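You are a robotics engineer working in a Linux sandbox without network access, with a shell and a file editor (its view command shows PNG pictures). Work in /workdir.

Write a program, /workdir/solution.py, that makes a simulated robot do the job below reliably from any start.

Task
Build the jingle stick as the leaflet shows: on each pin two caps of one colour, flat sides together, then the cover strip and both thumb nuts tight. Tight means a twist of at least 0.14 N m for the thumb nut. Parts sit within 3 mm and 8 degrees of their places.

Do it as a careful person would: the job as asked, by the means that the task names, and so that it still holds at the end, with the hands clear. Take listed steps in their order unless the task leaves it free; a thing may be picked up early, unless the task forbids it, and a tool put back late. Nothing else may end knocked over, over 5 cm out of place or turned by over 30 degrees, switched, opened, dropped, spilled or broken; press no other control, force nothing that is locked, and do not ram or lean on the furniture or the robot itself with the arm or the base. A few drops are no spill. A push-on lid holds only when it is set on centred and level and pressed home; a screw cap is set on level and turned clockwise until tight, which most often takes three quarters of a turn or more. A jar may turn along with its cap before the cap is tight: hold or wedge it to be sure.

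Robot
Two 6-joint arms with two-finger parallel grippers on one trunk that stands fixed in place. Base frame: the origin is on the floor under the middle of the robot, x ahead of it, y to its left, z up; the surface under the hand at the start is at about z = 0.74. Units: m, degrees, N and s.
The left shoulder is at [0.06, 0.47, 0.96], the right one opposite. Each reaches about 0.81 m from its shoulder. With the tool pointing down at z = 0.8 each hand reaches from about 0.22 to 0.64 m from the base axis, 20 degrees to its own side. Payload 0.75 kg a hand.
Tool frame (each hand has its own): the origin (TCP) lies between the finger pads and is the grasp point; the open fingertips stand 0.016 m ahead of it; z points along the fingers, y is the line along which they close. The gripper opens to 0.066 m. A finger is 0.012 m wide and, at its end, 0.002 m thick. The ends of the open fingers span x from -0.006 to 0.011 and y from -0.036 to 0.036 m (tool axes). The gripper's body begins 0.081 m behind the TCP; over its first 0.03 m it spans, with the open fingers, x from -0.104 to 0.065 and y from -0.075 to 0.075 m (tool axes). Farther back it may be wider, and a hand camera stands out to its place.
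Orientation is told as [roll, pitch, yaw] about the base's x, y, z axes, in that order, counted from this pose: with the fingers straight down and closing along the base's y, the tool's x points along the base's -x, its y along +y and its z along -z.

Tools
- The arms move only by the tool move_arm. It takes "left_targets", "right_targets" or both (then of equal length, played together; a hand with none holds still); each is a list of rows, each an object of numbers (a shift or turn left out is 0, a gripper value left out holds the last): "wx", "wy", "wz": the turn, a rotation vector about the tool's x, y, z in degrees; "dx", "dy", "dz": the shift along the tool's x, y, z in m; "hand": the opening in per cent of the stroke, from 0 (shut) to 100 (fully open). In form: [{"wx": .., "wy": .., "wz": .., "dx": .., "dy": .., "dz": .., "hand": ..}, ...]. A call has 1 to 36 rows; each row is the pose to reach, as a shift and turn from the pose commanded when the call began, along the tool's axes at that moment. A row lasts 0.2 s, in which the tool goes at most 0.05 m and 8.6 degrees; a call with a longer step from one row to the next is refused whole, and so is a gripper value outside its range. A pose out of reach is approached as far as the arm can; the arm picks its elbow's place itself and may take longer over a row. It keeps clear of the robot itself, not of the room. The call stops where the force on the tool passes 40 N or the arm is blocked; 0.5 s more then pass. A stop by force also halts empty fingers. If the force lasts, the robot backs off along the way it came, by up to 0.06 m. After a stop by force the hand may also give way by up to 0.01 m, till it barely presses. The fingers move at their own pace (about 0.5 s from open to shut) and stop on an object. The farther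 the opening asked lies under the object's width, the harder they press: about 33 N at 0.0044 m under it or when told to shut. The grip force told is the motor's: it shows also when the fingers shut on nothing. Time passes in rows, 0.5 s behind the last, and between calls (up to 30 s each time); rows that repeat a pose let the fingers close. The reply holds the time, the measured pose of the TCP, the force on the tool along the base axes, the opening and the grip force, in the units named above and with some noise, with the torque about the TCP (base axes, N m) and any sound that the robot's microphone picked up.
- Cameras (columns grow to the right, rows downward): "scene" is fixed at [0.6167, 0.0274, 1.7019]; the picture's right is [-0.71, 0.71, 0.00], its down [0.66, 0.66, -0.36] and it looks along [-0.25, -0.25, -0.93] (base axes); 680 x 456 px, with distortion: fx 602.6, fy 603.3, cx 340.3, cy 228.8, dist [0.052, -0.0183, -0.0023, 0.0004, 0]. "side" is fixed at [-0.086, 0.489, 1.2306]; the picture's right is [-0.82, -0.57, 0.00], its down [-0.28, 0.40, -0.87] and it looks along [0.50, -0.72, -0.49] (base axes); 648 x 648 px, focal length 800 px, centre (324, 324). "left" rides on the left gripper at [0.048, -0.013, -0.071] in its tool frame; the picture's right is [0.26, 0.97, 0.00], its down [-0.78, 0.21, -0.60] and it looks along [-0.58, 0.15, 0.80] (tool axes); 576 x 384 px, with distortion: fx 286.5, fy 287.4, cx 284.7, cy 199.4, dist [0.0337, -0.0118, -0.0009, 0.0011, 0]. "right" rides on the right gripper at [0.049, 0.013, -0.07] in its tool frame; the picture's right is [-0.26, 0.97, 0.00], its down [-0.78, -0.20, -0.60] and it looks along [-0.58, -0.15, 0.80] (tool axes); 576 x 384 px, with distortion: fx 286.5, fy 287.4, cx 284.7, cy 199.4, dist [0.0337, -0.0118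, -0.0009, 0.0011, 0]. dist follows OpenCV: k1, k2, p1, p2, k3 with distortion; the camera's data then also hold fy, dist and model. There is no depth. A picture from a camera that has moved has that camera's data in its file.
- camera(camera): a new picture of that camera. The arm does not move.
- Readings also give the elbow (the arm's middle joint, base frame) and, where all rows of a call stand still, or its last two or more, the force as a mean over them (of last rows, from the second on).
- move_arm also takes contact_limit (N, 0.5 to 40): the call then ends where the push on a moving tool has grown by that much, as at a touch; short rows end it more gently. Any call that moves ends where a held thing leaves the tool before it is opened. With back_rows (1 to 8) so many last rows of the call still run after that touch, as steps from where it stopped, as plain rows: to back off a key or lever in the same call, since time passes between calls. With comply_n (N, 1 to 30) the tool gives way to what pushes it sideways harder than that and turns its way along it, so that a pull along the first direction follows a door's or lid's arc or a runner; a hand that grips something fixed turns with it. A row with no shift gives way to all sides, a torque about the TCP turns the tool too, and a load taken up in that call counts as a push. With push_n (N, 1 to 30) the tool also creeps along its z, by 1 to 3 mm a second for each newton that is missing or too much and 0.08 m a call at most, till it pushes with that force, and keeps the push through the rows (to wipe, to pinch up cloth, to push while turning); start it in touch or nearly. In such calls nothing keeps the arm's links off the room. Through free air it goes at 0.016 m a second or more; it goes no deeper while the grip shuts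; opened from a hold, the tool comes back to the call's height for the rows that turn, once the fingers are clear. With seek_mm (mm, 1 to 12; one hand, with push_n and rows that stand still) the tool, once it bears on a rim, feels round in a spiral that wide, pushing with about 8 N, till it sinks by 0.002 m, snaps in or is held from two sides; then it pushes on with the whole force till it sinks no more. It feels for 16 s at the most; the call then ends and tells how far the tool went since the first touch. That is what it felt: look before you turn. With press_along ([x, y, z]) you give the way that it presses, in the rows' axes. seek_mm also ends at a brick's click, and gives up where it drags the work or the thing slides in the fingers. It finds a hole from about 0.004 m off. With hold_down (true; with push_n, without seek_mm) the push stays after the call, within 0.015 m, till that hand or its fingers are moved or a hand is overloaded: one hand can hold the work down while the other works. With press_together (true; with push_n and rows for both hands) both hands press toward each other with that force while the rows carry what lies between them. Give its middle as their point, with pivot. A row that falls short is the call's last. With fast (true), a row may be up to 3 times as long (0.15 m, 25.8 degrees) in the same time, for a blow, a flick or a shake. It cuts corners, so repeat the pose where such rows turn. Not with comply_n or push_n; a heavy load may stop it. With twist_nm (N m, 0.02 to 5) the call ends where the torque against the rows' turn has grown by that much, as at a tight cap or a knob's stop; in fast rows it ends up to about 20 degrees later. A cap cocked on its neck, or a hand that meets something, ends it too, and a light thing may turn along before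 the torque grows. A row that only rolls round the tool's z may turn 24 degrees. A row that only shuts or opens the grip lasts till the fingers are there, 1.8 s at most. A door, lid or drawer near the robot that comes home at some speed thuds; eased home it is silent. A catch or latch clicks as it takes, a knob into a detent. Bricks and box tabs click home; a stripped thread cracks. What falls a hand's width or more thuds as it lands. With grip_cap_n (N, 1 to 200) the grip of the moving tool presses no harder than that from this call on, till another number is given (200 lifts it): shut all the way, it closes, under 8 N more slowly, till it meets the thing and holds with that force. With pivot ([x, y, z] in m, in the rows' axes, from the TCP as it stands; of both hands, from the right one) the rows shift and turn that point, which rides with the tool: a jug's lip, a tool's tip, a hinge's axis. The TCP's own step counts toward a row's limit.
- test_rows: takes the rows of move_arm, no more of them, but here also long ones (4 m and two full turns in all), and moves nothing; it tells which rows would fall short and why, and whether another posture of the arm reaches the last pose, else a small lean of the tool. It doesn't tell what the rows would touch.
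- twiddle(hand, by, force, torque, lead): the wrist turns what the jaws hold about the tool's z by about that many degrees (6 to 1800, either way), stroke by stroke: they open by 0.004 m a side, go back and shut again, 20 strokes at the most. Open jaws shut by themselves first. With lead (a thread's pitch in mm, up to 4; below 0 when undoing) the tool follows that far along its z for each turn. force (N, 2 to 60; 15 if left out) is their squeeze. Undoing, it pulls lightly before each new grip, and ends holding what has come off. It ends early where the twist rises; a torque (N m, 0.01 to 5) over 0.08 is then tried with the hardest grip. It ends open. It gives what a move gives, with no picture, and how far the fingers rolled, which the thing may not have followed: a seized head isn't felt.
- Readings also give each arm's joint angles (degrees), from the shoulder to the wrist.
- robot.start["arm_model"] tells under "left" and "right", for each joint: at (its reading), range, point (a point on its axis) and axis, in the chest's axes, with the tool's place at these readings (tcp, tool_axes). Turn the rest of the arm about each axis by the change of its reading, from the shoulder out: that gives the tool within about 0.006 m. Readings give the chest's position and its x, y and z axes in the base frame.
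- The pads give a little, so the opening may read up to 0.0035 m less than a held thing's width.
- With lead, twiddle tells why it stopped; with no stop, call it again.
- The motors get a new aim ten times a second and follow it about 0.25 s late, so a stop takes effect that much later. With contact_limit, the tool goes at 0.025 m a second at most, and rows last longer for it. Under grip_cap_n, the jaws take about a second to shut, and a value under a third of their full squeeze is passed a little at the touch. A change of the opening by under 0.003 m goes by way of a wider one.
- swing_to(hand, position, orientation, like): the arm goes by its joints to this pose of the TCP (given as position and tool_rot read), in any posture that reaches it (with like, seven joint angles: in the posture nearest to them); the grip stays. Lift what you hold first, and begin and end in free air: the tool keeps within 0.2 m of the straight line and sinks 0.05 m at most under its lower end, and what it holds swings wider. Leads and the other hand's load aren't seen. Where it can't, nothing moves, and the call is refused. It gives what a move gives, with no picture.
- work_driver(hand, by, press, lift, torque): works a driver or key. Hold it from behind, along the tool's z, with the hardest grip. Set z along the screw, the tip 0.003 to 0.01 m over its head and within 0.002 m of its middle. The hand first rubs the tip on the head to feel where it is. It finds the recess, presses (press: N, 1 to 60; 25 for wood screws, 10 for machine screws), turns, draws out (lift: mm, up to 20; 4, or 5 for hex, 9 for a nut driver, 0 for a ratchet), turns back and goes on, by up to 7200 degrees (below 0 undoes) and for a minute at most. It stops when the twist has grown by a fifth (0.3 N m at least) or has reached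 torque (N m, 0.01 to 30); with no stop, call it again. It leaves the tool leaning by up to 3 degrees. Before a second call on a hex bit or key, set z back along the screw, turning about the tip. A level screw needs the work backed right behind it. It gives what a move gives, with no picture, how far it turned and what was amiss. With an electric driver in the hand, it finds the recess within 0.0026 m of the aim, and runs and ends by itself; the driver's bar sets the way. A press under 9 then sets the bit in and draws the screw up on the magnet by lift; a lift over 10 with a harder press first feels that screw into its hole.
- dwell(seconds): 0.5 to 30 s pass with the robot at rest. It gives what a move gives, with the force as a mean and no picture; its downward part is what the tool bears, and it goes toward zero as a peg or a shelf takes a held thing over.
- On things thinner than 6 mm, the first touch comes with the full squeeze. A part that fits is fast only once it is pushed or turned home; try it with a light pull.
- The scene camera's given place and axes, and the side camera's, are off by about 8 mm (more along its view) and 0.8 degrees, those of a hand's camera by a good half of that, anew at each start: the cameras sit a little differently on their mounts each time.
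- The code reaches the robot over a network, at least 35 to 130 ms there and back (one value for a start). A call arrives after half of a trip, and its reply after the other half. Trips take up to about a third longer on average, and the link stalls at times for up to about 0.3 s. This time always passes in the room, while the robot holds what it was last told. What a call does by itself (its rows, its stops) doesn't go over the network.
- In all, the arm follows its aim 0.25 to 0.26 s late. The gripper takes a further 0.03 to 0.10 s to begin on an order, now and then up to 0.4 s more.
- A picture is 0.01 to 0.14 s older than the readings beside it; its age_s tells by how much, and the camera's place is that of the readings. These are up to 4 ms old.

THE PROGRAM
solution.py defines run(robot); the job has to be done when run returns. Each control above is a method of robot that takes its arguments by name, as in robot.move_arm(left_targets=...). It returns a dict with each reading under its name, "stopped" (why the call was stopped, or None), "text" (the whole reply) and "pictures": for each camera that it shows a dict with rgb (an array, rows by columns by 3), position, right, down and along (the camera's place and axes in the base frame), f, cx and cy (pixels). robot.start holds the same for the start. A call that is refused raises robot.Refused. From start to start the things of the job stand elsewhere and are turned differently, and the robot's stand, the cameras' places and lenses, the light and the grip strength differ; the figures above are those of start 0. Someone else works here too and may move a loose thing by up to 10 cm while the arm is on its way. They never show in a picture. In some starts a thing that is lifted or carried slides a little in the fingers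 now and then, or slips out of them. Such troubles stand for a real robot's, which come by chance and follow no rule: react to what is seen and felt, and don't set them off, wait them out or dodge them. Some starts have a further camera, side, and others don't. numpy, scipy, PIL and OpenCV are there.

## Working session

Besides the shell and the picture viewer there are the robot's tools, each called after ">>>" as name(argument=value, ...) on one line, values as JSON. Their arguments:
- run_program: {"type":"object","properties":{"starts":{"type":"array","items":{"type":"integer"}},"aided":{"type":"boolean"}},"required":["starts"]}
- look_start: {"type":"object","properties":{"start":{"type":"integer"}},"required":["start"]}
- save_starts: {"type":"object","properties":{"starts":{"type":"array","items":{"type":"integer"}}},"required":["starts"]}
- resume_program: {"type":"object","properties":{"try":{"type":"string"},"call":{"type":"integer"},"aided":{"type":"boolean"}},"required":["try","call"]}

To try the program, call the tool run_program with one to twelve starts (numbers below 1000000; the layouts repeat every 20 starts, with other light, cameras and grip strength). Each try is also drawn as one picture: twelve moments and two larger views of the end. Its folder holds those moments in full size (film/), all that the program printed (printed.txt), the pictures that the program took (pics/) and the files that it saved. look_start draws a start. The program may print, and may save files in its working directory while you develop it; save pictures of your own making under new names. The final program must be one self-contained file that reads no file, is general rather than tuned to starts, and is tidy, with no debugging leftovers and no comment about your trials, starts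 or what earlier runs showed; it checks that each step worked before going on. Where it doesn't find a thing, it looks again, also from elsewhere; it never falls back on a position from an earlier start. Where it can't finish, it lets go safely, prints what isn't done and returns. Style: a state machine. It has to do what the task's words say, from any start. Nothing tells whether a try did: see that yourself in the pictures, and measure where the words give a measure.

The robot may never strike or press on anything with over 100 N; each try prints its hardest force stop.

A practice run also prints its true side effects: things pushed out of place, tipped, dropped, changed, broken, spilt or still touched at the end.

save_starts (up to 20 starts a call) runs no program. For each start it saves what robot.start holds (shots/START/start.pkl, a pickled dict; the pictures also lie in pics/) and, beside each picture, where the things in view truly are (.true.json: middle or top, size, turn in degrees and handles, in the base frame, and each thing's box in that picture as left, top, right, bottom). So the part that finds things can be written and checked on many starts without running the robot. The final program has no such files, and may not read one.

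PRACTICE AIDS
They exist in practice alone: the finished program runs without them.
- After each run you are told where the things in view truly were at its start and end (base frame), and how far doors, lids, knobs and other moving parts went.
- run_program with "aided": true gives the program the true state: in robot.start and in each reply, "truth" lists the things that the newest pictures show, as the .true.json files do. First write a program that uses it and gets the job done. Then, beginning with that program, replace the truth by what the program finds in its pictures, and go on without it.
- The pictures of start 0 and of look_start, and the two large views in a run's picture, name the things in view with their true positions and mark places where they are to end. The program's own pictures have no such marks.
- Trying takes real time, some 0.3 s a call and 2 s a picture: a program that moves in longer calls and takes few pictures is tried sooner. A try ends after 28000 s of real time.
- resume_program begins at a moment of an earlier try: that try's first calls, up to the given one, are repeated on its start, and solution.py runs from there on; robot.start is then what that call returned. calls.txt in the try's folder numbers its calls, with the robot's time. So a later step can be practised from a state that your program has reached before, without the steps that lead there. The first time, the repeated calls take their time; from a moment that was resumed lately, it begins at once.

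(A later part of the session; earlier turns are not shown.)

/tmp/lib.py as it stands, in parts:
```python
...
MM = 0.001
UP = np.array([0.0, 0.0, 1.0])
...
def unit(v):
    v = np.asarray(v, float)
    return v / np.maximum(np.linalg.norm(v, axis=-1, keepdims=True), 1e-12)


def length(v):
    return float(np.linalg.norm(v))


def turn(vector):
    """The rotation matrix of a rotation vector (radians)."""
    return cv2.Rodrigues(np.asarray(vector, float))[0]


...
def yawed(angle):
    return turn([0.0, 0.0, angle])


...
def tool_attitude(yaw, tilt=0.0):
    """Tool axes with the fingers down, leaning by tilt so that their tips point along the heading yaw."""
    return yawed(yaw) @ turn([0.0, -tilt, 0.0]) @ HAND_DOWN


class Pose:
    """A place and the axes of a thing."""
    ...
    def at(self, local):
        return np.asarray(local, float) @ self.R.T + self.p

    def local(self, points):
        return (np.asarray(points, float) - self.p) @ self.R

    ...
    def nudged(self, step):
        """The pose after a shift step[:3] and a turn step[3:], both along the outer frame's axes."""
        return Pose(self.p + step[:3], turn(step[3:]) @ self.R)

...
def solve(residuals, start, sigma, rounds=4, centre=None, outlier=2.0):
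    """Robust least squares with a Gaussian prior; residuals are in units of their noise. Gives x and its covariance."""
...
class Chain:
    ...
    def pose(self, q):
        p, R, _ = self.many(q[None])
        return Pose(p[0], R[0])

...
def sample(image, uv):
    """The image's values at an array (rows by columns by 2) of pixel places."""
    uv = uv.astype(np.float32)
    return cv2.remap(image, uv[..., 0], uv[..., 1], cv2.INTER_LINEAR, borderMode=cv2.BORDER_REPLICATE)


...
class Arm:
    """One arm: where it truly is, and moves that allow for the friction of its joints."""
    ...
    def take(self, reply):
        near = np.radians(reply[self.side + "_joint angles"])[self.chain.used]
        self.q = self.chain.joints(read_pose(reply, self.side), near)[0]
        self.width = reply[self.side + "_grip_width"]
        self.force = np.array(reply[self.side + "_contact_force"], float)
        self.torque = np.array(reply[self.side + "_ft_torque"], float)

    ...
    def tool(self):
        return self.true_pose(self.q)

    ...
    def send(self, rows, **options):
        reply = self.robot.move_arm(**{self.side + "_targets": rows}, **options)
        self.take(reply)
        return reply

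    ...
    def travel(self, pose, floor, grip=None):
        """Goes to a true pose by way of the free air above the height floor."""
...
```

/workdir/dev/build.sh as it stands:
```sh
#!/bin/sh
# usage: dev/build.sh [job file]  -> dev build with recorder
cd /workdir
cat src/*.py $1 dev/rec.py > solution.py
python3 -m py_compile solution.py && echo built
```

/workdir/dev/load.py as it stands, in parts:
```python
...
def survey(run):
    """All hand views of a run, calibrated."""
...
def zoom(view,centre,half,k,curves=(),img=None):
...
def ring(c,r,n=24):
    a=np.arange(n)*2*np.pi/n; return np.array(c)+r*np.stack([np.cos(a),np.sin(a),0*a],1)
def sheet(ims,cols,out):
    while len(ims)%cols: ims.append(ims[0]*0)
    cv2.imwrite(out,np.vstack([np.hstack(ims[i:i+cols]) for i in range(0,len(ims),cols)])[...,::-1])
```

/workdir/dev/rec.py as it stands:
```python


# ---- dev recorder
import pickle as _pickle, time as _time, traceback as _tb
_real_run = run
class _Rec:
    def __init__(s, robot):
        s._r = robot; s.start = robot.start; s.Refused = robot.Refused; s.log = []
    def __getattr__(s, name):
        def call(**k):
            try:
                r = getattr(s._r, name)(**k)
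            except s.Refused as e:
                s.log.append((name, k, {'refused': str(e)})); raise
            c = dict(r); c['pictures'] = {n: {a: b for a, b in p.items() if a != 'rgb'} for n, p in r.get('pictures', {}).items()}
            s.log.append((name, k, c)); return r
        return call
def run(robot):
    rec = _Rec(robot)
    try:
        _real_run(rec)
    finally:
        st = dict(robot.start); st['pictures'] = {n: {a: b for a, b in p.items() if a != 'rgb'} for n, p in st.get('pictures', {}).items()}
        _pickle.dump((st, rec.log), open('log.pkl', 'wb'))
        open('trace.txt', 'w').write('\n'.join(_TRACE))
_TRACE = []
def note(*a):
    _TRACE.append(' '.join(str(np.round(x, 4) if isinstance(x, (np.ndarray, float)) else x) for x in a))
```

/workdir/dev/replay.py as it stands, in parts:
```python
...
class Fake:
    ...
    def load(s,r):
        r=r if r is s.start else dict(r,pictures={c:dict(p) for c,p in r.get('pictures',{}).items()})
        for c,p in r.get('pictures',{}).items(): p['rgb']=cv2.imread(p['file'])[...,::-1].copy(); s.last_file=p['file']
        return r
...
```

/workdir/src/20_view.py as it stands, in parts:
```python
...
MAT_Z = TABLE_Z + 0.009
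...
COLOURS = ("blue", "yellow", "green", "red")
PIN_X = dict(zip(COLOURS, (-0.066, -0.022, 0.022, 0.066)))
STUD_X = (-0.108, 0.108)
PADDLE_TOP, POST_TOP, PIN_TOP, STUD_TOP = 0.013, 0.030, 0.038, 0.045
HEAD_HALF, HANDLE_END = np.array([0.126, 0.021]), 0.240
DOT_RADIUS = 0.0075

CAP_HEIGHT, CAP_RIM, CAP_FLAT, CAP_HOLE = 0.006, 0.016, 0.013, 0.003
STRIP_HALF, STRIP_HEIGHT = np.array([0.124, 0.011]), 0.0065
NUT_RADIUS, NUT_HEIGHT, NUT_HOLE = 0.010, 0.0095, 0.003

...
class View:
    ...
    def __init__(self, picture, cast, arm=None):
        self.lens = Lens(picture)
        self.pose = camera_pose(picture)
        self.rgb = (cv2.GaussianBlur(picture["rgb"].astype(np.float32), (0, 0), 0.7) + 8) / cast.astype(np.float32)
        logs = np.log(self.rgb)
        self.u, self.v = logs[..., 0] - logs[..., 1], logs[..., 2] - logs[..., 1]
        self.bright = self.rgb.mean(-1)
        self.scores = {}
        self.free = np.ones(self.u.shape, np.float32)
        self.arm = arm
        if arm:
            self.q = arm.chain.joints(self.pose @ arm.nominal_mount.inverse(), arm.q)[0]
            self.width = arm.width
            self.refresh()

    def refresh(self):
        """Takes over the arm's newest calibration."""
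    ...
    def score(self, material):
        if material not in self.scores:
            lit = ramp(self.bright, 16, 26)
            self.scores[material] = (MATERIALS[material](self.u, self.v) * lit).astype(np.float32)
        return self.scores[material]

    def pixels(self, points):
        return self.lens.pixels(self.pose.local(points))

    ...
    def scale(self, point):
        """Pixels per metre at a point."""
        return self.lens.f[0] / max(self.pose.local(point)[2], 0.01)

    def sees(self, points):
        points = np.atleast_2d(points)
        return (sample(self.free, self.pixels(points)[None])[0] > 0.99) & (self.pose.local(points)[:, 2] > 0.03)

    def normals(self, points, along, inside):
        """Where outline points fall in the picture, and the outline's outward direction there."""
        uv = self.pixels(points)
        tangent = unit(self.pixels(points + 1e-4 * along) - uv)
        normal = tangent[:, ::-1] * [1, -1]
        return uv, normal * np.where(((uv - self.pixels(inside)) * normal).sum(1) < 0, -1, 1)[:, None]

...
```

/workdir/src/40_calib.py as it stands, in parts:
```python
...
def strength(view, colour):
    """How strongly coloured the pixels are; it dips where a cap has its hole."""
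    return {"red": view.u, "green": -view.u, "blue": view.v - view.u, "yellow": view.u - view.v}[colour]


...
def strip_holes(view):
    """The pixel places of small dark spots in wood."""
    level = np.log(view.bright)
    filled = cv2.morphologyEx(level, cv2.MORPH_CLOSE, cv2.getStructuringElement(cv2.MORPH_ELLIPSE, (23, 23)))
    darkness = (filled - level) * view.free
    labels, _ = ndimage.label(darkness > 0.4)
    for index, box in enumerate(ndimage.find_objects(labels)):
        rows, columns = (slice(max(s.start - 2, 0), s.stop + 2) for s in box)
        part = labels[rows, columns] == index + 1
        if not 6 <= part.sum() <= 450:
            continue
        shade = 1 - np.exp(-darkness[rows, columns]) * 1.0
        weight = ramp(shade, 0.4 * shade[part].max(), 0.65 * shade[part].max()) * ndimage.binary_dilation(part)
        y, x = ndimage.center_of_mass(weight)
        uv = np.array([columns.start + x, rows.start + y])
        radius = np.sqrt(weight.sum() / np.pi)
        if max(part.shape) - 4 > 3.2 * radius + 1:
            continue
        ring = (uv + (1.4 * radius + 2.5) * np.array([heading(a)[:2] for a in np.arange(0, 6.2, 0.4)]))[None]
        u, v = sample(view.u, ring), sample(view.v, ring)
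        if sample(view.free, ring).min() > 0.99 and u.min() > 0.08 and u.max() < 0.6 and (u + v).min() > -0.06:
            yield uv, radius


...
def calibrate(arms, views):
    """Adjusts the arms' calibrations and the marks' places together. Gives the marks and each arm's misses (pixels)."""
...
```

View /workdir/v/a.png

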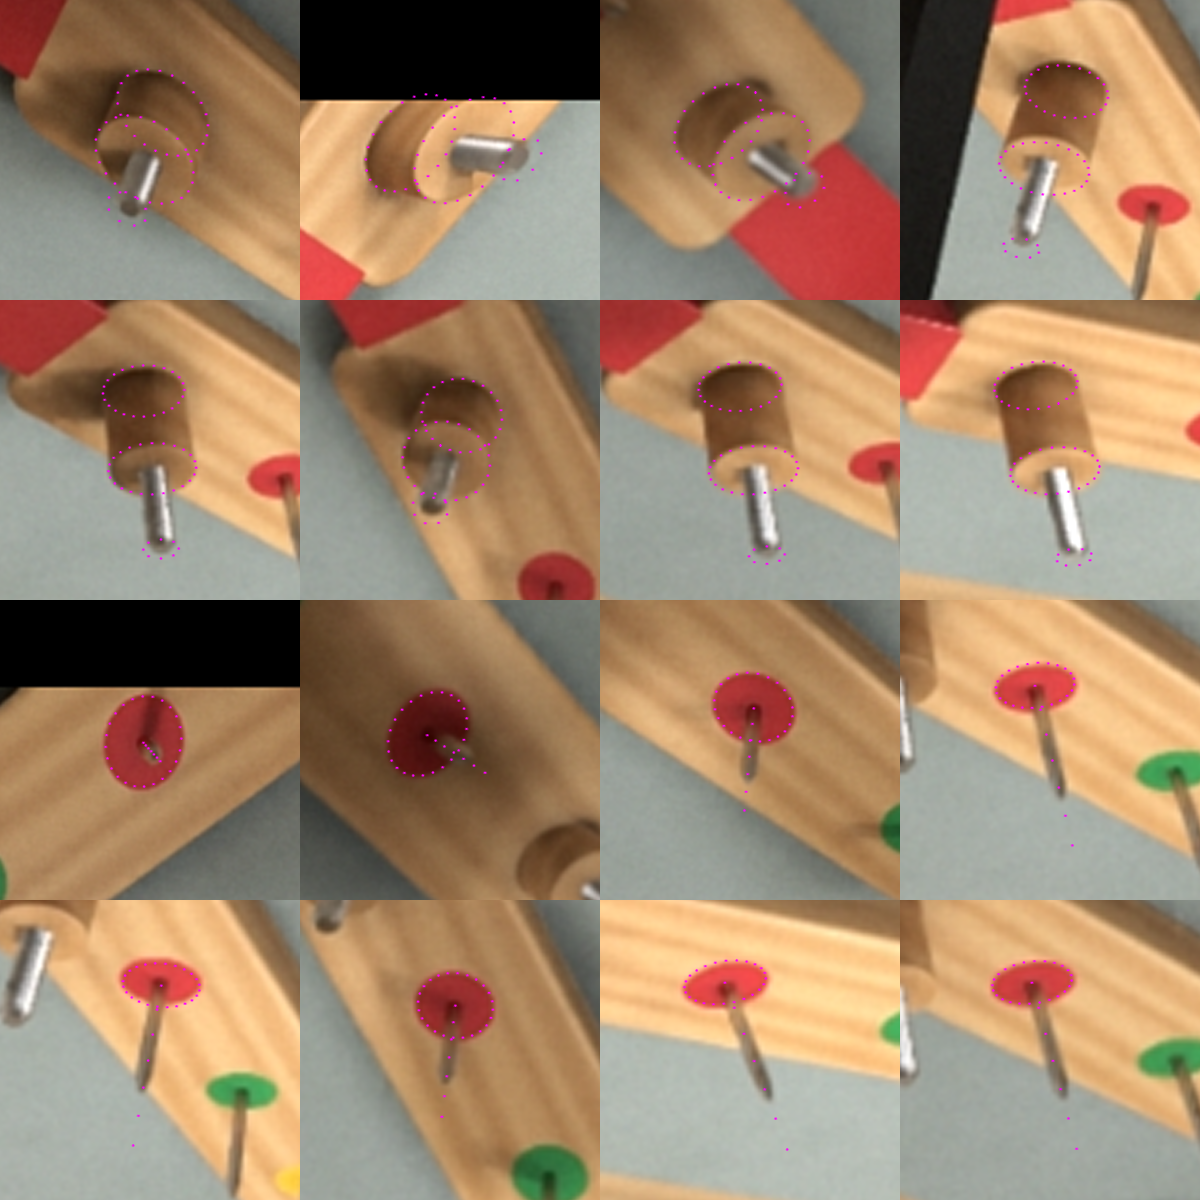

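```bash
cd /workdir && cat > dev/an9.py <<'E'
from load import *
f,arms,views=survey('runs/006_start3')
cal,pp,pR,groups=pickle.load(open('/tmp/c3.pkl','rb'))
for a,c in zip(arms.values(),cal): a.calibration=c
for v in views: v.refresh()
ims=[]
def best(cen,n): 
    vs=sorted([v for v in views if v.sees(ring(cen,0.015,6)).all()],key=lambda v:-v.scale(cen))
    return vs[:2]+sorted(vs[2:10],key=lambda v:unit(v.pose.p-cen)[2])[:n-2]
for k,p in groups:
    if k in('blue cap',):
        up=p[2]>0.76; c=np.r_[p[:2],0.757]
        for v in best(c,4):
            zf,zr=(0.006,0) if up else (0,0.006)
            ims.append(zoom(v,c+[0,0,0.002],0.024,300,[ring(c+[0,0,zf],0.013),ring(c+[0,0,zf],0.003,8),ring(c+[0,0,zr],0.016)]))
H=np.array([p for k,p in groups if k=='strip hole' and p[0]<0.33]); H=H[np.argsort(H[:,1])]
c=(H[0]+H[-1])/2; d=H[-1]-H[0]; S=Pose([c[0],c[1],0.757],yawed(np.arctan2(d[1],d[0])))
cen=S.at([0.1,0,0.005])
box=lambda z:np.array([[x,s*0.011,z] for x in np.arange(-0.124,0.1241,0.004) for s in (1,-1)]+[[0.124,y,z] for y in np.arange(-0.011,0.0111,0.002)])
for v in best(cen,4): ims.append(zoom(v,cen,0.04,300,[S.at(box(0)),S.at(box(0.0065)),S.at(ring([0.108,0,0.0065],0.003,8)),S.at(ring([0.066,0,0.0065],0.003,8))]))
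c=np.array([0.291,-0.4095,0.74])
for v in best(c,4): ims.append(zoom(v,c+[0,0,0.004],0.018,300,[ring(c,0.01),ring(c+[0,0,0.0095],0.01),ring(c+[0,0,0.0095],0.002,8)]))
sheet(ims,4,'v/a.png')
E
python3 dev/an9.py
```

```text
(no output)
```

View /workdir/v/a.png

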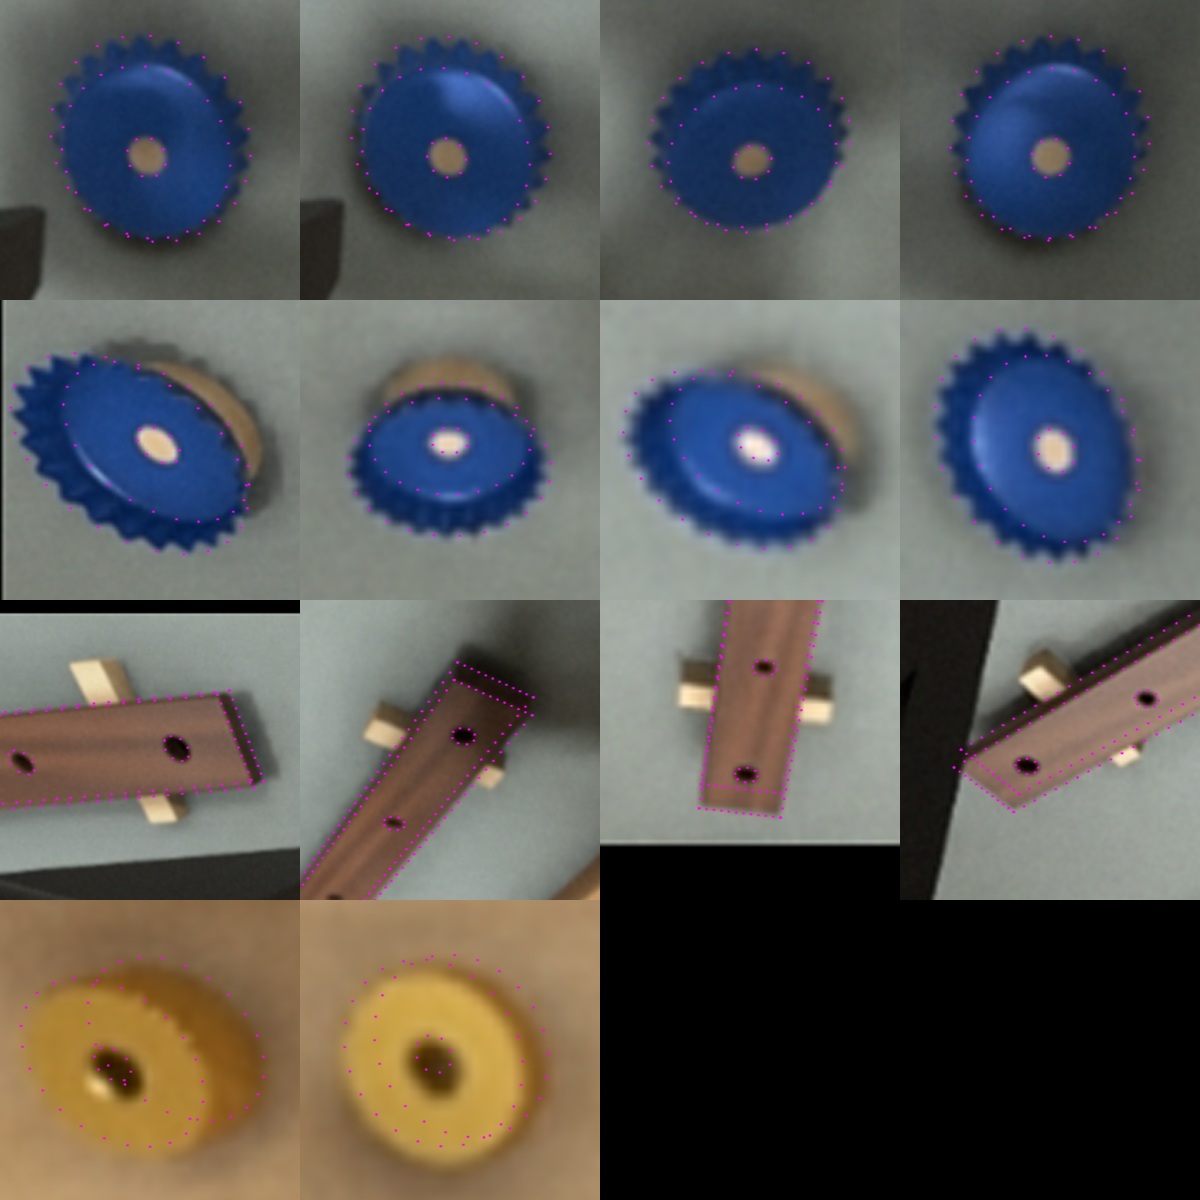

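```bash
cd /workdir
sed -i 's/PADDLE_TOP, POST_TOP, PIN_TOP, STUD_TOP = 0.013, 0.030, 0.038, 0.045/PADDLE_TOP, POST_TOP, PIN_TOP, STUD_TOP = 0.013, 0.030, 0.035, 0.045/' src/20_view.py
cat > dev/an10.py <<'E'
from load import *
f,arms,views=survey('runs/006_start3')
cal,pp,pR,groups=pickle.load(open('/tmp/c3.pkl','rb'))
for a,c in zip(arms.values(),cal): a.calibration=c
for v in views: v.refresh()
P=Pose(pp,pR); rows=[]
xs,ys=np.meshgrid(np.arange(-0.14,0.26,0.0003),np.arange(-0.035,0.035,0.0003))
pts=P.at(np.stack([xs,ys,0*xs+PADDLE_TOP],-1))
vs=sorted(views,key=lambda v:-(v.sees(P.at([[x,0,0.013] for x in np.arange(-0.13,0.25,0.02)])).sum()*v.scale(P.p)**.5))[:5]
for v in vs:
    im=sample(v.raw,v.pixels(pts)).copy()
    for x in np.arange(-0.14,0.26,0.01):
        for y in (-0.02,-0.01,0,0.01,0.02): cv2.circle(im,(int(round((x+0.14)/0.0003)),int(round((y+0.035)/0.0003))),2 if abs(round(x*100))%5==0 else 1,(255,0,255),-1)
    print(v.file,P.local(v.pose.p))
    rows.append(im)
cv2.imwrite('v/a.png',np.vstack(rows)[...,::-1])
E
python3 dev/an10.py
```

```text
runs/006_start3/pics/036_left.png [-0.07 -0.13  0.17]
runs/006_start3/pics/088_right.png [ 0.22 -0.07  0.23]
runs/006_start3/pics/109_right.png [ 0.23 -0.11  0.13]
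runs/006_start3/pics/125_right.png [ 0.25 -0.12  0.13]
runs/006_start3/pics/083_right.png [ 0.2  -0.09  0.33]
```

View /workdir/v/a.png

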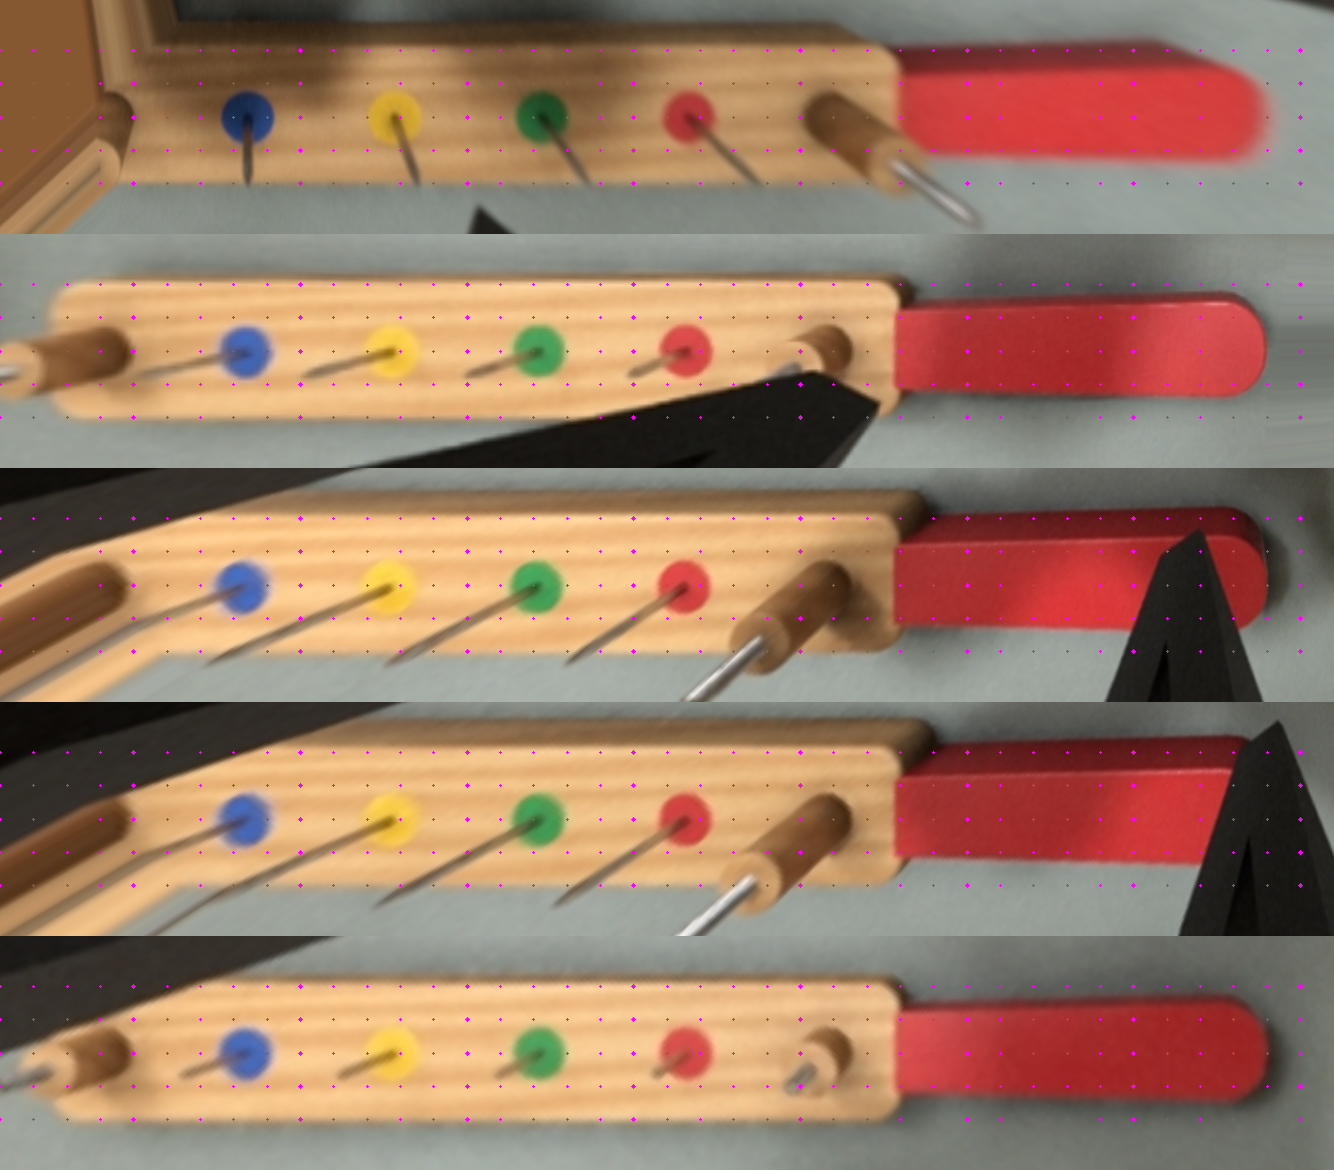

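```bash
cd /workdir && cat > src/35_fit.py <<'E'


# ----------------------------------------------------------------------------------------------------------------------
# Measuring a part: its outline is laid onto the edges in the pictures
# ----------------------------------------------------------------------------------------------------------------------

class Outline:
    """Points of a part's edges, in its own axes, with the picture whose values fall off across them."""

    def __init__(self, points, along, inside, score, rough=0.0, least=0.35):
        self.points, self.along, self.inside = points, along, inside
        self.score, self.least = score, least
        self.rough = np.broadcast_to(rough, len(points))


def circle(radius, centre, count):
    """Points of a level circle and its directions there."""
    angles = np.arange(count) * 2 * np.pi / count
    out = np.column_stack([np.cos(angles), np.sin(angles), np.zeros(count)])
    return centre + radius * out, np.cross(UP, out)


def disc_edge(radius, centre, count, score, least=0.35):
    points, along = circle(radius, centre, count)
    return Outline(points, along, np.tile(centre, (count, 1)), score, least=least)


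def round_edge(pose, view, rings, count, score):
    """The silhouette of a round part made of rings (radius, height, roughness)."""
    circles = [circle(radius, UP * z, count) for radius, z, _ in rings]
    points, along = (np.concatenate(part) for part in zip(*circles))
    keep = cv2.convexHull(view.pixels(pose.at(points)).astype(np.float32), returnPoints=False)[:, 0]
    rough = np.repeat([ring[2] for ring in rings], count)
    return Outline(points[keep], along[keep], points[keep] * [0, 0, 1], score, rough[keep])


def slab_edge(pose, view, sides, height, score, pitch=0.004):
    """The silhouette of a slab along sides ((x, y), (x, y)) that run anticlockwise round it."""
    points, along = [], []
    for a, b in np.array(sides):
        count = int(length(b - a) / pitch) + 2
        points.append(np.linspace(a, b, count))
        along.append(np.tile(unit(b - a), (count, 1)))
    points, along = (np.pad(np.concatenate(part), ((0, 0), (0, 1))) for part in (points, along))
    outward = np.cross(along, UP)
    eye = pose.local(view.pose.p)
    facing = ((eye - points) * outward).sum(1) > 0
    points[:, 2] = np.where(facing == (eye[2] > 0), 0.0, height)
    return Outline(points, along, points - 0.003 * outward, score)


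def mirrored(*sides):
    """Sides on the -y flank of a slab, and their twins on the other flank."""
    return list(sides) + [((b[0], -b[1]), (a[0], -a[1])) for a, b in sides]


def cap_outlines(colour):
    """A cap's z axis points out of its flat side."""
    def outlines(pose, view):
        rings = [(0.0152, -CAP_HEIGHT / 2, 0.6 * MM), (0.0133, 0.0018, 0.2 * MM)]
        return [round_edge(pose, view, rings, 63, view.score(colour)),
                disc_edge(CAP_HOLE, UP * 0.0028, 20, -strength(view, colour), 0.15)]
    return outlines


def nut_outlines(pose, view):
    rings = [(NUT_RADIUS, s * NUT_HEIGHT / 2, 0.15 * MM) for s in (1, -1)]
    eye = unit(pose.local(view.pose.p))
    found = [round_edge(pose, view, rings, 40, view.score("brass"))]
    if abs(eye[2]) > 0.45:
        found.append(disc_edge(NUT_HOLE, UP * np.sign(eye[2]) * NUT_HEIGHT / 2, 16, -view.level, 0.2))
    return found


def strip_outlines(pose, view):
    (x, y), top = STRIP_HALF, STRIP_HEIGHT * (pose.local(view.pose.p)[2] > 0)
    sides = mirrored(((0.003 - x, -y), (x - 0.003, -y))) + [((s * x, -s * 0.008), (s * x, s * 0.008)) for s in (1, -1)]
    holes = [(at, STUD_HOLE) for at in STUD_X] + [(at, PIN_HOLE) for at in PIN_X.values()]
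    return [slab_edge(pose, view, sides, STRIP_HEIGHT, view.score("wood") - view.score("mat"), 0.006),
            *(disc_edge(radius, np.array([at, 0, top]), 12, -view.level, 0.3) for at, radius in holes)]


def paddle_outlines(bare):
    """The paddle's x axis runs from the middle of the pins to the handle. bare names the dots that no cap covers."""
    def outlines(pose, view):
        head = mirrored(((-0.114, -HEAD_HALF), (0.118, -HEAD_HALF))) + [((HEAD_END, 0.009), (HEAD_END, -0.009))]
        handle = mirrored(((0.14, -0.0123), (0.222, -0.0145)), ((0.2335, -0.0125), (0.2385, -0.0065)))
        neck = np.column_stack([np.full(8, NECK), np.linspace(-0.009, 0.009, 8), np.full(8, PADDLE_TOP)])
        red = view.score("red")
        found = [slab_edge(pose, view, head, PADDLE_TOP, (view.score("wood") - view.score("mat")) / 1.5),
                 slab_edge(pose, view, handle, PADDLE_TOP, red),
                 Outline(neck, np.tile([0.0, 1.0, 0.0], (8, 1)), neck + [0.003, 0, 0], red)]
        return found + [disc_edge(DOT_RADIUS, np.array([PIN_X[colour], 0, PADDLE_TOP]), 20, view.score(colour))
                        for colour in bare]
    return outlines


class Fit:
    """A part's pose as fitted to pictures, with how well each of its outlines was met."""

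    def __init__(self, outlines, guess, views, spread, search=0.004, frames=None):
        """spread: how far guess may be off, in its shifts and turns. frames: per view, the frame that guess is in."""
        self.pose, x = guess, np.zeros(7)
        frames = frames or [Pose(np.zeros(3))] * len(views)
        spread = np.r_[spread, 0.3]
        for reach in [search] + [r for r in (0.008, 0.004, 0.002, 0.0012, 0.001) if r < search or r == 0.001]:
            edges = [self.edges(outlines, frame, view, reach) for frame, view in zip(frames, views)]

            def misses(x):
                pose = guess.nudged(x[:6])
                return [((view.pixels((frame @ pose).at(e["points"])) - e["edge"]) * e["normal"]).sum(1) + x[6]
                        for frame, view, e in zip(frames, views, edges)]

            def residuals(x):
                return np.concatenate([(m / e["noise"])[e["found"]] for m, e in zip(misses(x), edges)])

            x, covariance = solve(residuals, x, spread, 3)
            self.pose = guess.nudged(x[:6])
        self.error = np.sqrt(np.diag(covariance))[:6]
        self.cost = float(np.sum((x / np.maximum(spread, 1e-9)) ** 2))
        self.met, self.shown = [], []
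        for miss, e in zip(misses(x), edges):
            ratio = np.where(e["found"], np.abs(miss) / e["noise"], 3.0)
            self.cost += float(np.sum(np.minimum(ratio, 3.0)[e["shown"]] ** 2))
            self.met.append(np.bincount(e["part"], (ratio < 2.5) & e["shown"]))
            self.shown.append(np.bincount(e["part"], e["shown"]))
            e["miss"] = miss
        self.sightings = edges

    def edges(self, outlines, frame, view, reach):
        pose = frame @ self.pose
        parts = []
        for index, outline in enumerate(outlines(pose, view)):
            points = pose.at(outline.points)
            scale = view.lens.f[0] / np.maximum(view.pose.local(points)[:, 2], 0.05)
            uv, normal = view.normals(points, outline.along @ pose.R.T, pose.at(outline.inside))
            shown = view.sees(points)
            pixels = float(np.clip(reach * np.median(scale[shown] if shown.any() else scale), 1.5, 30))
            offset, found = view.edges(uv, normal, outline.score, pixels, least=outline.least)
            noise = np.hypot(np.hypot(0.4, outline.rough * scale), (reach > 0.001) * pixels / 6)
            parts.append(dict(points=outline.points, edge=uv + normal * offset[:, None], normal=normal, noise=noise,
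                              found=found & shown, shown=shown, part=np.full(len(uv), index)))
        return {key: np.concatenate([part[key] for part in parts]) for key in parts[0]}

    def support(self, part=None):
        """The share of an outline's visible points (or of all) that lie on an edge, in the view where it is least."""
        pick = slice(None) if part is None else slice(part, part + 1)
        return min(met[pick].sum() / max(shown[pick].sum(), 8) for met, shown in zip(self.met, self.shown))
E
python3 - <<'E'
import re
s=open('/workdir/src/20_view.py').read()
s=s.replace('HEAD_HALF, HANDLE_END = np.array([0.126, 0.021]), 0.240','HEAD_HALF, HEAD_END, NECK, HANDLE_END = 0.0207, -0.126, 0.129, 0.240')
s=s.replace('STRIP_HALF, STRIP_HEIGHT = np.array([0.124, 0.011]), 0.0065','STRIP_HALF, STRIP_HEIGHT, STUD_HOLE, PIN_HOLE = np.array([0.124, 0.011]), 0.0065, 0.003, 0.0024')
s=s.replace('0.010, 0.0095, 0.003','0.010, 0.0095, 0.0028')
s=s.replace("        self.bright = self.rgb.mean(-1)\n","        self.bright = self.rgb.mean(-1)\n        self.level = np.log(self.bright)\n")
open('/workdir/src/20_view.py','w').write(s)
s=open('/workdir/src/40_calib.py').read()
s=s.replace("    level = np.log(view.bright)\n","    level = view.level\n")
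open('/workdir/src/40_calib.py','w').write(s)
E
cat > dev/an11.py <<'E'
from load import *
import time
run=sys.argv[1]
f,arms,views=survey(run)
groups,m=calibrate(list(arms.values()),views)
dots={g['kind'][:-4]:g['place'] for g in groups if 'dot' in g['kind'] and g['place'][0]>0.3}
c=np.mean(list(dots.values()),0); d=dots['red']-dots['blue']; P=Pose([c[0],c[1],MAT_Z],yawed(np.arctan2(d[1],d[0])))
flat=[0.003,0.003,0,0,0,0.03]
grp={}
for v in views:
    if v.sees(P.at([[x,0,0.013] for x in np.arange(-0.13,0.25,0.02)])).sum()<6 or length(v.pose.p-P.p)>0.3: continue
    t=time.time(); F=Fit(paddle_outlines(COLOURS),P.nudged(np.array([0.002,-0.001,0,0,0,0.01])),[v],flat); t=time.time()-t
    F2=Fit(paddle_outlines(()),P.nudged(np.array([0.002,-0.001,0,0,0,0.01])),[v],flat)
    print(v.file[-13:],P.local(F.pose.p)[:2]*1e3,'%.2f'%np.degrees(F.pose.yaw-P.yaw),P.local(F2.pose.p)[:2]*1e3,'%.2f'%np.degrees(F2.pose.yaw-P.yaw),F2.error[:2]*1e3,F.met[0],F.shown[0],'%.2f'%t)
    e=F.sightings[0]; sc=v.lens.f[0]/v.pose.local(P.at(e['points']))[:,2]
    for p,m,ok,part,k in zip(e['points'],e['miss'],e['found'],e['part'],sc):
        if ok: grp.setdefault((int(part),bool(p[2]>0),'end' if p[0]<-0.12 or p[0]>0.23 else 'a' if p[0]<0.18 else 'b'),[]).append(-m/k*1e3)
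for k in sorted(grp): print(k,len(grp[k]),'%.2f %.2f'%(np.median(grp[k]),np.std(grp[k])))
for g in groups:
    if 'cap' in g['kind']:
        up=g['place'][2]>0.76; out=[]
        for v in views:
            c=np.r_[g['place'][:2],0.76]
            if not v.sees(ring(c,0.018,6)).all() or length(v.pose.p-c)>0.22: continue
            Fs=[Fit(cap_outlines(g['kind'][:-4]),Pose(c+[0.001,0.001,0],turn([a,0,0])),[v],[0.003,0.003,0.0005,0.01,0.01,0]) for a in ((0,np.pi) if up else (np.pi,0))]
            out.append('%.0f/%.0f %.1f,%.1f s%.1f,%.1f'%(Fs[0].cost,Fs[1].cost,*((Fs[0].pose.p-c)[:2]*1e3),Fs[0].support(0),Fs[0].support(1)))
        print(g['kind'],up,' | '.join(out[:5]))
E
python3 dev/an11.py runs/006_start3
```

```text
/036_left.png [ 0.28 -0.27] -0.02 [ 0.09 -0.32] -0.02 [0.03 0.23] [108.  49.   6.  10.  14.  19.  20.] [109.  50.   8.  20.  20.  20.  20.] 0.04
/041_left.png [-0.05 -0.07] 0.07 [-0.43 -0.11] 0.08 [0.05 0.11] [50. 50.  6.  0.  0. 10. 15.] [50. 50.  8.  0.  0. 11. 20.] 0.03
/046_left.png [0.27 0.24] 0.20 [0.04 0.22] 0.19 [0.06 0.14] [79.  0.  0. 19. 20. 10.  0.] [79.  0.  0. 20. 20. 11.  0.] 0.03
/071_left.png [ 0.23 -0.17] -0.05 [ 0.18 -0.21] 0.03 [0.08 0.14] [74.  0.  0. 20. 17. 14.  0.] [81.  0.  0. 20. 20. 16.  0.] 0.03
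091_right.png [-0.45  0.01] -0.11 [-1.1  -0.02] -0.08 [0.03 0.06] [116.   2.   0.  20.  17.  17.  13.] [121.   2.   6.  20.  20.  20.  20.] 0.03
093_right.png [-0.71 -0.68] 0.09 [-0.71 -0.68] 0.09 [0.21 0.07] [ 8. 36.  8.  0.  0.  0.  0.] [ 9. 41.  8.  0.  0.  0.  0.] 0.03
096_right.png [-0.11  0.04] 0.04 [1.64 0.09] -0.04 [0.03 0.36] [81.  0.  0. 18. 19. 19. 14.] [92.  0.  0. 20. 20. 20. 20.] 0.03
098_right.png [-0.54 -0.15] -0.06 [-0.85 -0.33] -0.00 [0.15 0.11] [23. 48.  8.  0.  0.  0.  9.] [27. 50.  8.  0.  0.  0.  9.] 0.03
101_right.png [-0.25  0.23] -0.15 [-0.56  0.17] -0.13 [0.06 0.1 ] [68. 47.  8.  0.  0. 20. 19.] [68. 50.  8.  0.  0. 20. 20.] 0.03
109_right.png [-0.94  0.29] -0.12 [-0.95  0.16] -0.09 [0.05 0.11] [93. 40.  8. 20. 17. 20. 18.] [101.  44.   8.  20.  20.  20.  20.] 0.03
117_right.png [ 1.56 -0.74] -0.11 [ 1.1  -0.88] -0.07 [0.05 0.09] [82. 33.  0.  0. 18. 20. 19.] [91. 35.  6.  0. 20. 20. 20.] 0.03
(0, False, 'a') 363 -0.09 0.13
(0, False, 'end') 12 -0.02 0.11
(0, True, 'a') 417 -0.21 0.37
(0, True, 'end') 6 -0.51 1.36
(1, False, 'a') 69 -0.04 0.08
(1, False, 'b') 77 -0.07 0.09
(1, False, 'end') 12 0.31 0.53
(1, True, 'a') 67 -0.05 0.05
(1, True, 'b') 65 -0.10 0.06
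(1, True, 'end') 30 0.36 0.60
(2, True, 'a') 56 0.34 0.39
(3, True, 'a') 116 0.24 0.29
(4, True, 'a') 140 0.29 0.39
(5, True, 'a') 154 0.23 0.29
(6, True, 'a') 144 0.37 0.32
blue cap True 30/216 0.2,-0.3 s1.0,1.0 | 33/215 -0.1,0.1 s1.0,1.0 | 31/83 -0.1,0.2 s1.0,1.0 | 37/210 -0.2,0.2 s1.0,1.0 | 34/212 -0.2,0.3 s1.0,1.0
green cap False 28/212 0.3,-0.6 s1.0,1.0 | 35/231 -0.0,-0.1 s1.0,1.0 | 44/269 -0.1,-0.1 s1.0,1.0
yellow cap True 24/207 -0.5,-0.1 s1.0,1.0 | 40/272 -1.1,-0.4 s1.0,1.0 | 78/275 -1.3,-0.0 s1.0,0.8
red cap False 23/219 -0.2,0.1 s1.0,1.0 | 19/185 -0.2,0.0 s1.0,1.0 | 30/249 -0.4,0.3 s1.0,1.0 | 69/253 0.1,0.2 s1.0,1.0
blue cap False 
green cap True 63/283 -0.4,0.3 s1.0,1.0
yellow cap False 40/55 0.2,0.1 s1.0,1.0 | 21/198 0.1,0.3 s1.0,1.0 | 56/226 -0.0,0.1 s1.0,1.0 | 45/183 0.3,-0.1 s1.0,1.0 | 43/226 -0.0,-0.1 s1.0,1.0
red cap True 
```

```bash
cd /workdir && sed -i 's/DOT_RADIUS = 0.0075/DOT_RADIUS = 0.0077/; s/0.0207, -0.126, 0.129, 0.240/0.0206, -0.126, 0.129, 0.240/' src/20_view.py && cat > dev/job_noise.py <<'E'


def run(robot):
    a = Arm(robot, 'right')
    pose = Pose([0.40, -0.2, 0.85], tool_attitude(0.6))
    a.travel(pose, 0.9)
    z = Pose(np.zeros(3))
    def go(tag, rows, **k):
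        p = a.tool; q = a.q.copy()
        a.send(rows, **k)
        note(tag, 1000 * p.local(a.tool.p), np.degrees(a.q - q))
    R = lambda **k: dict(k)
    for k in range(3): go('null', [R(dx=0.0)])
    go('pre', [R(dx=0.004 * (i + 1), dy=0.004 * (i + 1), dz=-0.004 * (i + 1)) for i in range(5)])
    for k in range(3): go('null', [R(dx=0.0)])
    for k in range(10): go('1row 0.5mm', [R(dx=0.0005, dy=0.0005, dz=-0.0005)])
    for k in range(10): go('1row 0.1mm', [R(dx=0.0001, dy=0.0001, dz=-0.0001)])
    for k in range(6): go('1row 0.01mm', [R(dx=0.00001)])
    for k in range(8): go('5row 1mm', [R(dx=0.0002 * (i + 1), dy=0.0002 * (i + 1), dz=-0.0002 * (i + 1)) for i in range(5)])
    for k in range(8): go('hold 1mm', [R(dx=0.001, dy=0.001, dz=-0.001)] * 4)
    for k in range(2):
        p = a.tool; a.take(robot.dwell(seconds=3)); note('dwell', 1000 * p.local(a.tool.p))
    for k in range(8):
        rows = [R(dx=0.008 * np.cos(t) * (1 - t / 13), dy=0.008 * np.sin(t) * (1 - t / 13), dz=0.008 * np.sin(t + 1) * (1 - t / 13)) for t in np.linspace(0, 13, 16)]
        go('dither', rows)
E
dev/build.sh dev/job_noise.py
```

```text
built
```

>>> run_program(starts=[3], aided=true)

```text
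start 3: the program ran to its end; ended at 90 s after 60 calls; force stops 0; side effects: none; picture: runs/007_start3/film.png
truly, at the start (base frame, m): jingle paddle middle [0.385, -0.041, 0.772], turned -93.0 degrees; blue jingle cap middle [0.312, 0.205, 0.76], turned 87.0 degrees; blue jingle cap middle [0.361, -0.314, 0.76], turned 87.0 degrees; yellow jingle cap middle [0.39, 0.271, 0.76], turned 87.0 degrees; yellow jingle cap middle [0.292, -0.185, 0.76], turned 87.0 degrees; green jingle cap middle [0.289, -0.25, 0.76], turned 87.0 degrees; green jingle cap middle [0.315, 0.274, 0.76], turned 87.0 degrees; red jingle cap middle [0.286, -0.315, 0.76], turned 87.0 degrees; red jingle cap middle [0.387, 0.201, 0.76], turned 87.0 degrees; cover strip middle [0.298, 0.02, 0.76], turned -93.0 degrees; thumb nut middle [0.462, 0.089, 0.754], turned -59.0 degrees; thumb nut middle [0.291, -0.411, 0.745], turned 123.0 degrees; jingle stick project board middle [0.341, -0.012, 0.751], turned -93.0 degrees; jingle stick leaflet middle [0.644, -0.105, 0.873], turned -87.0 degrees
truly, at the end (base frame, m): jingle paddle middle [0.385, -0.041, 0.772], turned -93.0 degrees; blue jingle cap middle [0.312, 0.205, 0.76], turned 87.0 degrees; blue jingle cap middle [0.361, -0.314, 0.76], turned 87.0 degrees; yellow jingle cap middle [0.39, 0.271, 0.76], turned 87.0 degrees; yellow jingle cap middle [0.292, -0.185, 0.76], turned 87.0 degrees; green jingle cap middle [0.289, -0.25, 0.76], turned 87.0 degrees; green jingle cap middle [0.315, 0.274, 0.76], turned 87.0 degrees; red jingle cap middle [0.286, -0.315, 0.76], turned 87.0 degrees; red jingle cap middle [0.387, 0.201, 0.76], turned 87.0 degrees; cover strip middle [0.298, 0.02, 0.76], turned -93.0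 degrees; thumb nut middle [0.462, 0.089, 0.754], turned -59.0 degrees; thumb nut middle [0.291, -0.411, 0.745], turned 123.0 degrees; jingle stick project board middle [0.341, -0.012, 0.751], turned -93.0 degrees; jingle stick leaflet middle [0.644, -0.105, 0.873], turned -87.0 degrees; teal t-shirt middle [0.559, -0.528, 0.776], its own corners (two of the hem, then the upper outer ends) [[0.555, -0.449, 0.745], [0.563, -0.521, 0.745], [0.461, -0.577, 0.745], [0.636, -0.473, 0.745]], the middle of its top edge [0.536, -0.612, 0.749], 20% lying open; shirt basket middle [0.55, -0.525, 0.765], turned -180.0 degrees
```

```bash
cd /workdir && python3 - <<'E'
import re,glob
f=sorted(glob.glob('runs/*'))[-1]
for l in open(f+'/trace.txt'):
    t=l.split('[')[0]; n=[float(x) for x in re.findall(r'-?\d+\.\d*(?:e-?\d+)?',l[len(t):])]
    print(t,' '.join('%5.2f'%x for x in n[:3]),'|',' '.join('%5.2f'%x for x in n[3:]))
E
```

```text
null   0.11 -0.17  0.30 | -0.02  0.01  0.05  0.00 -0.06 -0.02
null   0.14 -0.03  0.20 | -0.00 -0.00  0.05  0.00 -0.05 -0.00
null   0.08  0.05  0.40 |  0.01  0.03  0.04  0.00 -0.07  0.01
pre  17.72 17.28 -12.02 |  2.51 -3.15  2.56  0.03  1.68  2.61
null   0.64 -0.05  0.11 | -0.00 -0.04  0.08  0.01  0.05 -0.01
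null   0.08  0.06  0.30 |  0.01  0.02  0.04  0.00 -0.06  0.01
null   0.08  0.06  0.00 |  0.01 -0.01  0.02  0.00 -0.01  0.01
1row 0.5mm   0.29 -0.18 -1.49 | -0.02 -0.25  0.07 -0.01  0.08  0.09
1row 0.5mm   0.37  0.00 -0.39 |  0.01 -0.10  0.07  0.00  0.03  0.01
1row 0.5mm   1.72  0.68 -0.46 |  0.12 -0.31  0.39  0.00 -0.09  0.12
1row 0.5mm   0.98  0.18 -0.28 |  0.04 -0.18  0.23  0.00 -0.05  0.04
1row 0.5mm   1.75  0.46 -0.06 |  0.09 -0.22  0.34  0.01 -0.02 -0.02
1row 0.5mm   0.14 -0.03  0.00 | -0.00 -0.02  0.04 -0.00 -0.01 -0.00
1row 0.5mm  -0.04  0.68 -1.90 |  0.09 -0.16 -0.16  0.00  0.32  0.09
1row 0.5mm   0.52  0.84  0.02 |  0.12 -0.07  0.11  0.01 -0.04  0.22
1row 0.5mm   0.22  0.62 -1.09 |  0.09 -0.13 -0.04 -0.00  0.17 -0.01
1row 0.5mm   0.60  1.12 -1.18 |  0.17 -0.24  0.12 -0.01  0.02  0.27
1row 0.1mm   0.27  0.31  0.01 |  0.05 -0.04  0.06 -0.00 -0.02 -0.05
1row 0.1mm   0.29 -0.05 -0.39 | -0.00 -0.08  0.05 -0.00  0.04 -0.00
1row 0.1mm   1.03 -0.13  1.02 |  0.04  0.05  0.15 -0.08  0.01  0.08
1row 0.1mm   0.14 -0.03  0.00 | -0.00 -0.02  0.04  0.00 -0.01 -0.00
1row 0.1mm   0.08  0.06  0.00 |  0.01 -0.01  0.02  0.00 -0.01  0.01
1row 0.1mm   0.09  0.06 -0.10 |  0.01 -0.02  0.01  0.00  0.01  0.01
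1row 0.1mm   0.14  0.34 -0.20 |  0.05 -0.03  0.01  0.00  0.02  0.05
1row 0.1mm   0.00  0.00  0.00 |  0.00  0.00  0.00  0.00  0.00  0.00
1row 0.1mm   0.14 -0.03 -0.10 | -0.00 -0.03  0.03  0.00  0.00 -0.00
1row 0.1mm   0.08  0.06  0.00 |  0.01 -0.01  0.02  0.00 -0.01  0.01
1row 0.01mm   0.09  0.06 -0.10 |  0.01 -0.02  0.01  0.00  0.01  0.01
1row 0.01mm   0.00  0.00  0.00 |  0.00  0.00  0.00  0.00  0.00  0.00
1row 0.01mm   0.08  0.06  0.00 |  0.01 -0.01  0.02  0.00 -0.01  0.01
1row 0.01mm   0.00  0.00 -0.10 | -0.00 -0.01 -0.01 -0.00  0.02  0.00
1row 0.01mm   0.08  0.06  0.00 |  0.01 -0.01  0.02  0.00 -0.01  0.01
1row 0.01mm   0.14 -0.03 -0.20 | -0.00 -0.04  0.02 -0.00  0.02 -0.00
5row 1mm   0.23  0.39 -0.59 |  0.06 -0.09  0.00  0.00  0.08  0.06
5row 1mm   0.01  1.31 -1.90 |  0.20 -0.32  0.08 -0.04 -0.06  0.22
5row 1mm   1.71  0.68 -0.06 |  0.11 -0.15  0.23  0.03  0.12  0.10
5row 1mm   1.34  0.41 -1.77 |  0.08 -0.37  0.19  0.00  0.18  0.18
5row 1mm   0.33  0.95 -0.29 |  0.14 -0.06  0.03  0.00  0.03  0.04
5row 1mm   0.08  2.22 -0.99 |  0.32 -0.11 -0.05 -0.01  0.06  0.32
5row 1mm   1.24  0.71 -1.07 |  0.12 -0.28  0.20  0.00  0.08  0.12
5row 1mm   1.38  0.55 -2.17 |  0.10 -0.41  0.16  0.00  0.25  0.10
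hold 1mm   1.63  2.07 -0.66 |  0.32 -0.27  0.28  0.01 -0.00  0.32
hold 1mm   1.05  0.46 -1.27 |  0.09 -0.28  0.14  0.00  0.13  0.09
hold 1mm   0.32  1.31  0.01 |  0.19 -0.02  0.03  0.01 -0.01  0.19
hold 1mm   0.96  0.40 -1.08 |  0.08 -0.24  0.14  0.00  0.11  0.08
hold 1mm   1.54  1.16 -1.06 |  0.20 -0.32  0.25  0.00  0.07  0.19
hold 1mm   1.42  1.32 -0.96 |  0.23 -0.34  0.30 -0.01 -0.06  0.23
hold 1mm   0.81  0.65 -1.68 |  0.11 -0.27  0.04  0.00  0.23  0.21
hold 1mm   1.65  1.35 -1.06 |  0.23 -0.32  0.26  0.00  0.07  0.13
dwell   0.58  0.03  0.01 | 
dwell   0.44  0.06 -0.09 | 
dither   0.26  1.98 -1.29 |  0.29 -0.10 -0.13  0.01  0.23  0.28
dither   0.21  0.62 -1.29 |  0.10 -0.19  0.00 -0.02  0.09  0.11
dither   0.13 -0.03  0.30 |  0.03  0.13 -0.13 -0.07  0.21  0.07
dither  -0.83 -0.56  0.18 | -0.13  0.01  0.02  0.07 -0.25 -0.17
dither   0.25  0.53 -0.29 |  0.08 -0.05  0.01  0.00  0.04  0.08
dither   0.31  0.09 -0.09 |  0.02 -0.06  0.06  0.00 -0.01  0.02
dither   0.00 -1.44  0.70 | -0.17  0.14 -0.06 -0.08  0.13 -0.14
dither   0.04  1.00  0.20 |  0.10 -0.03  0.08  0.09 -0.17  0.06
```

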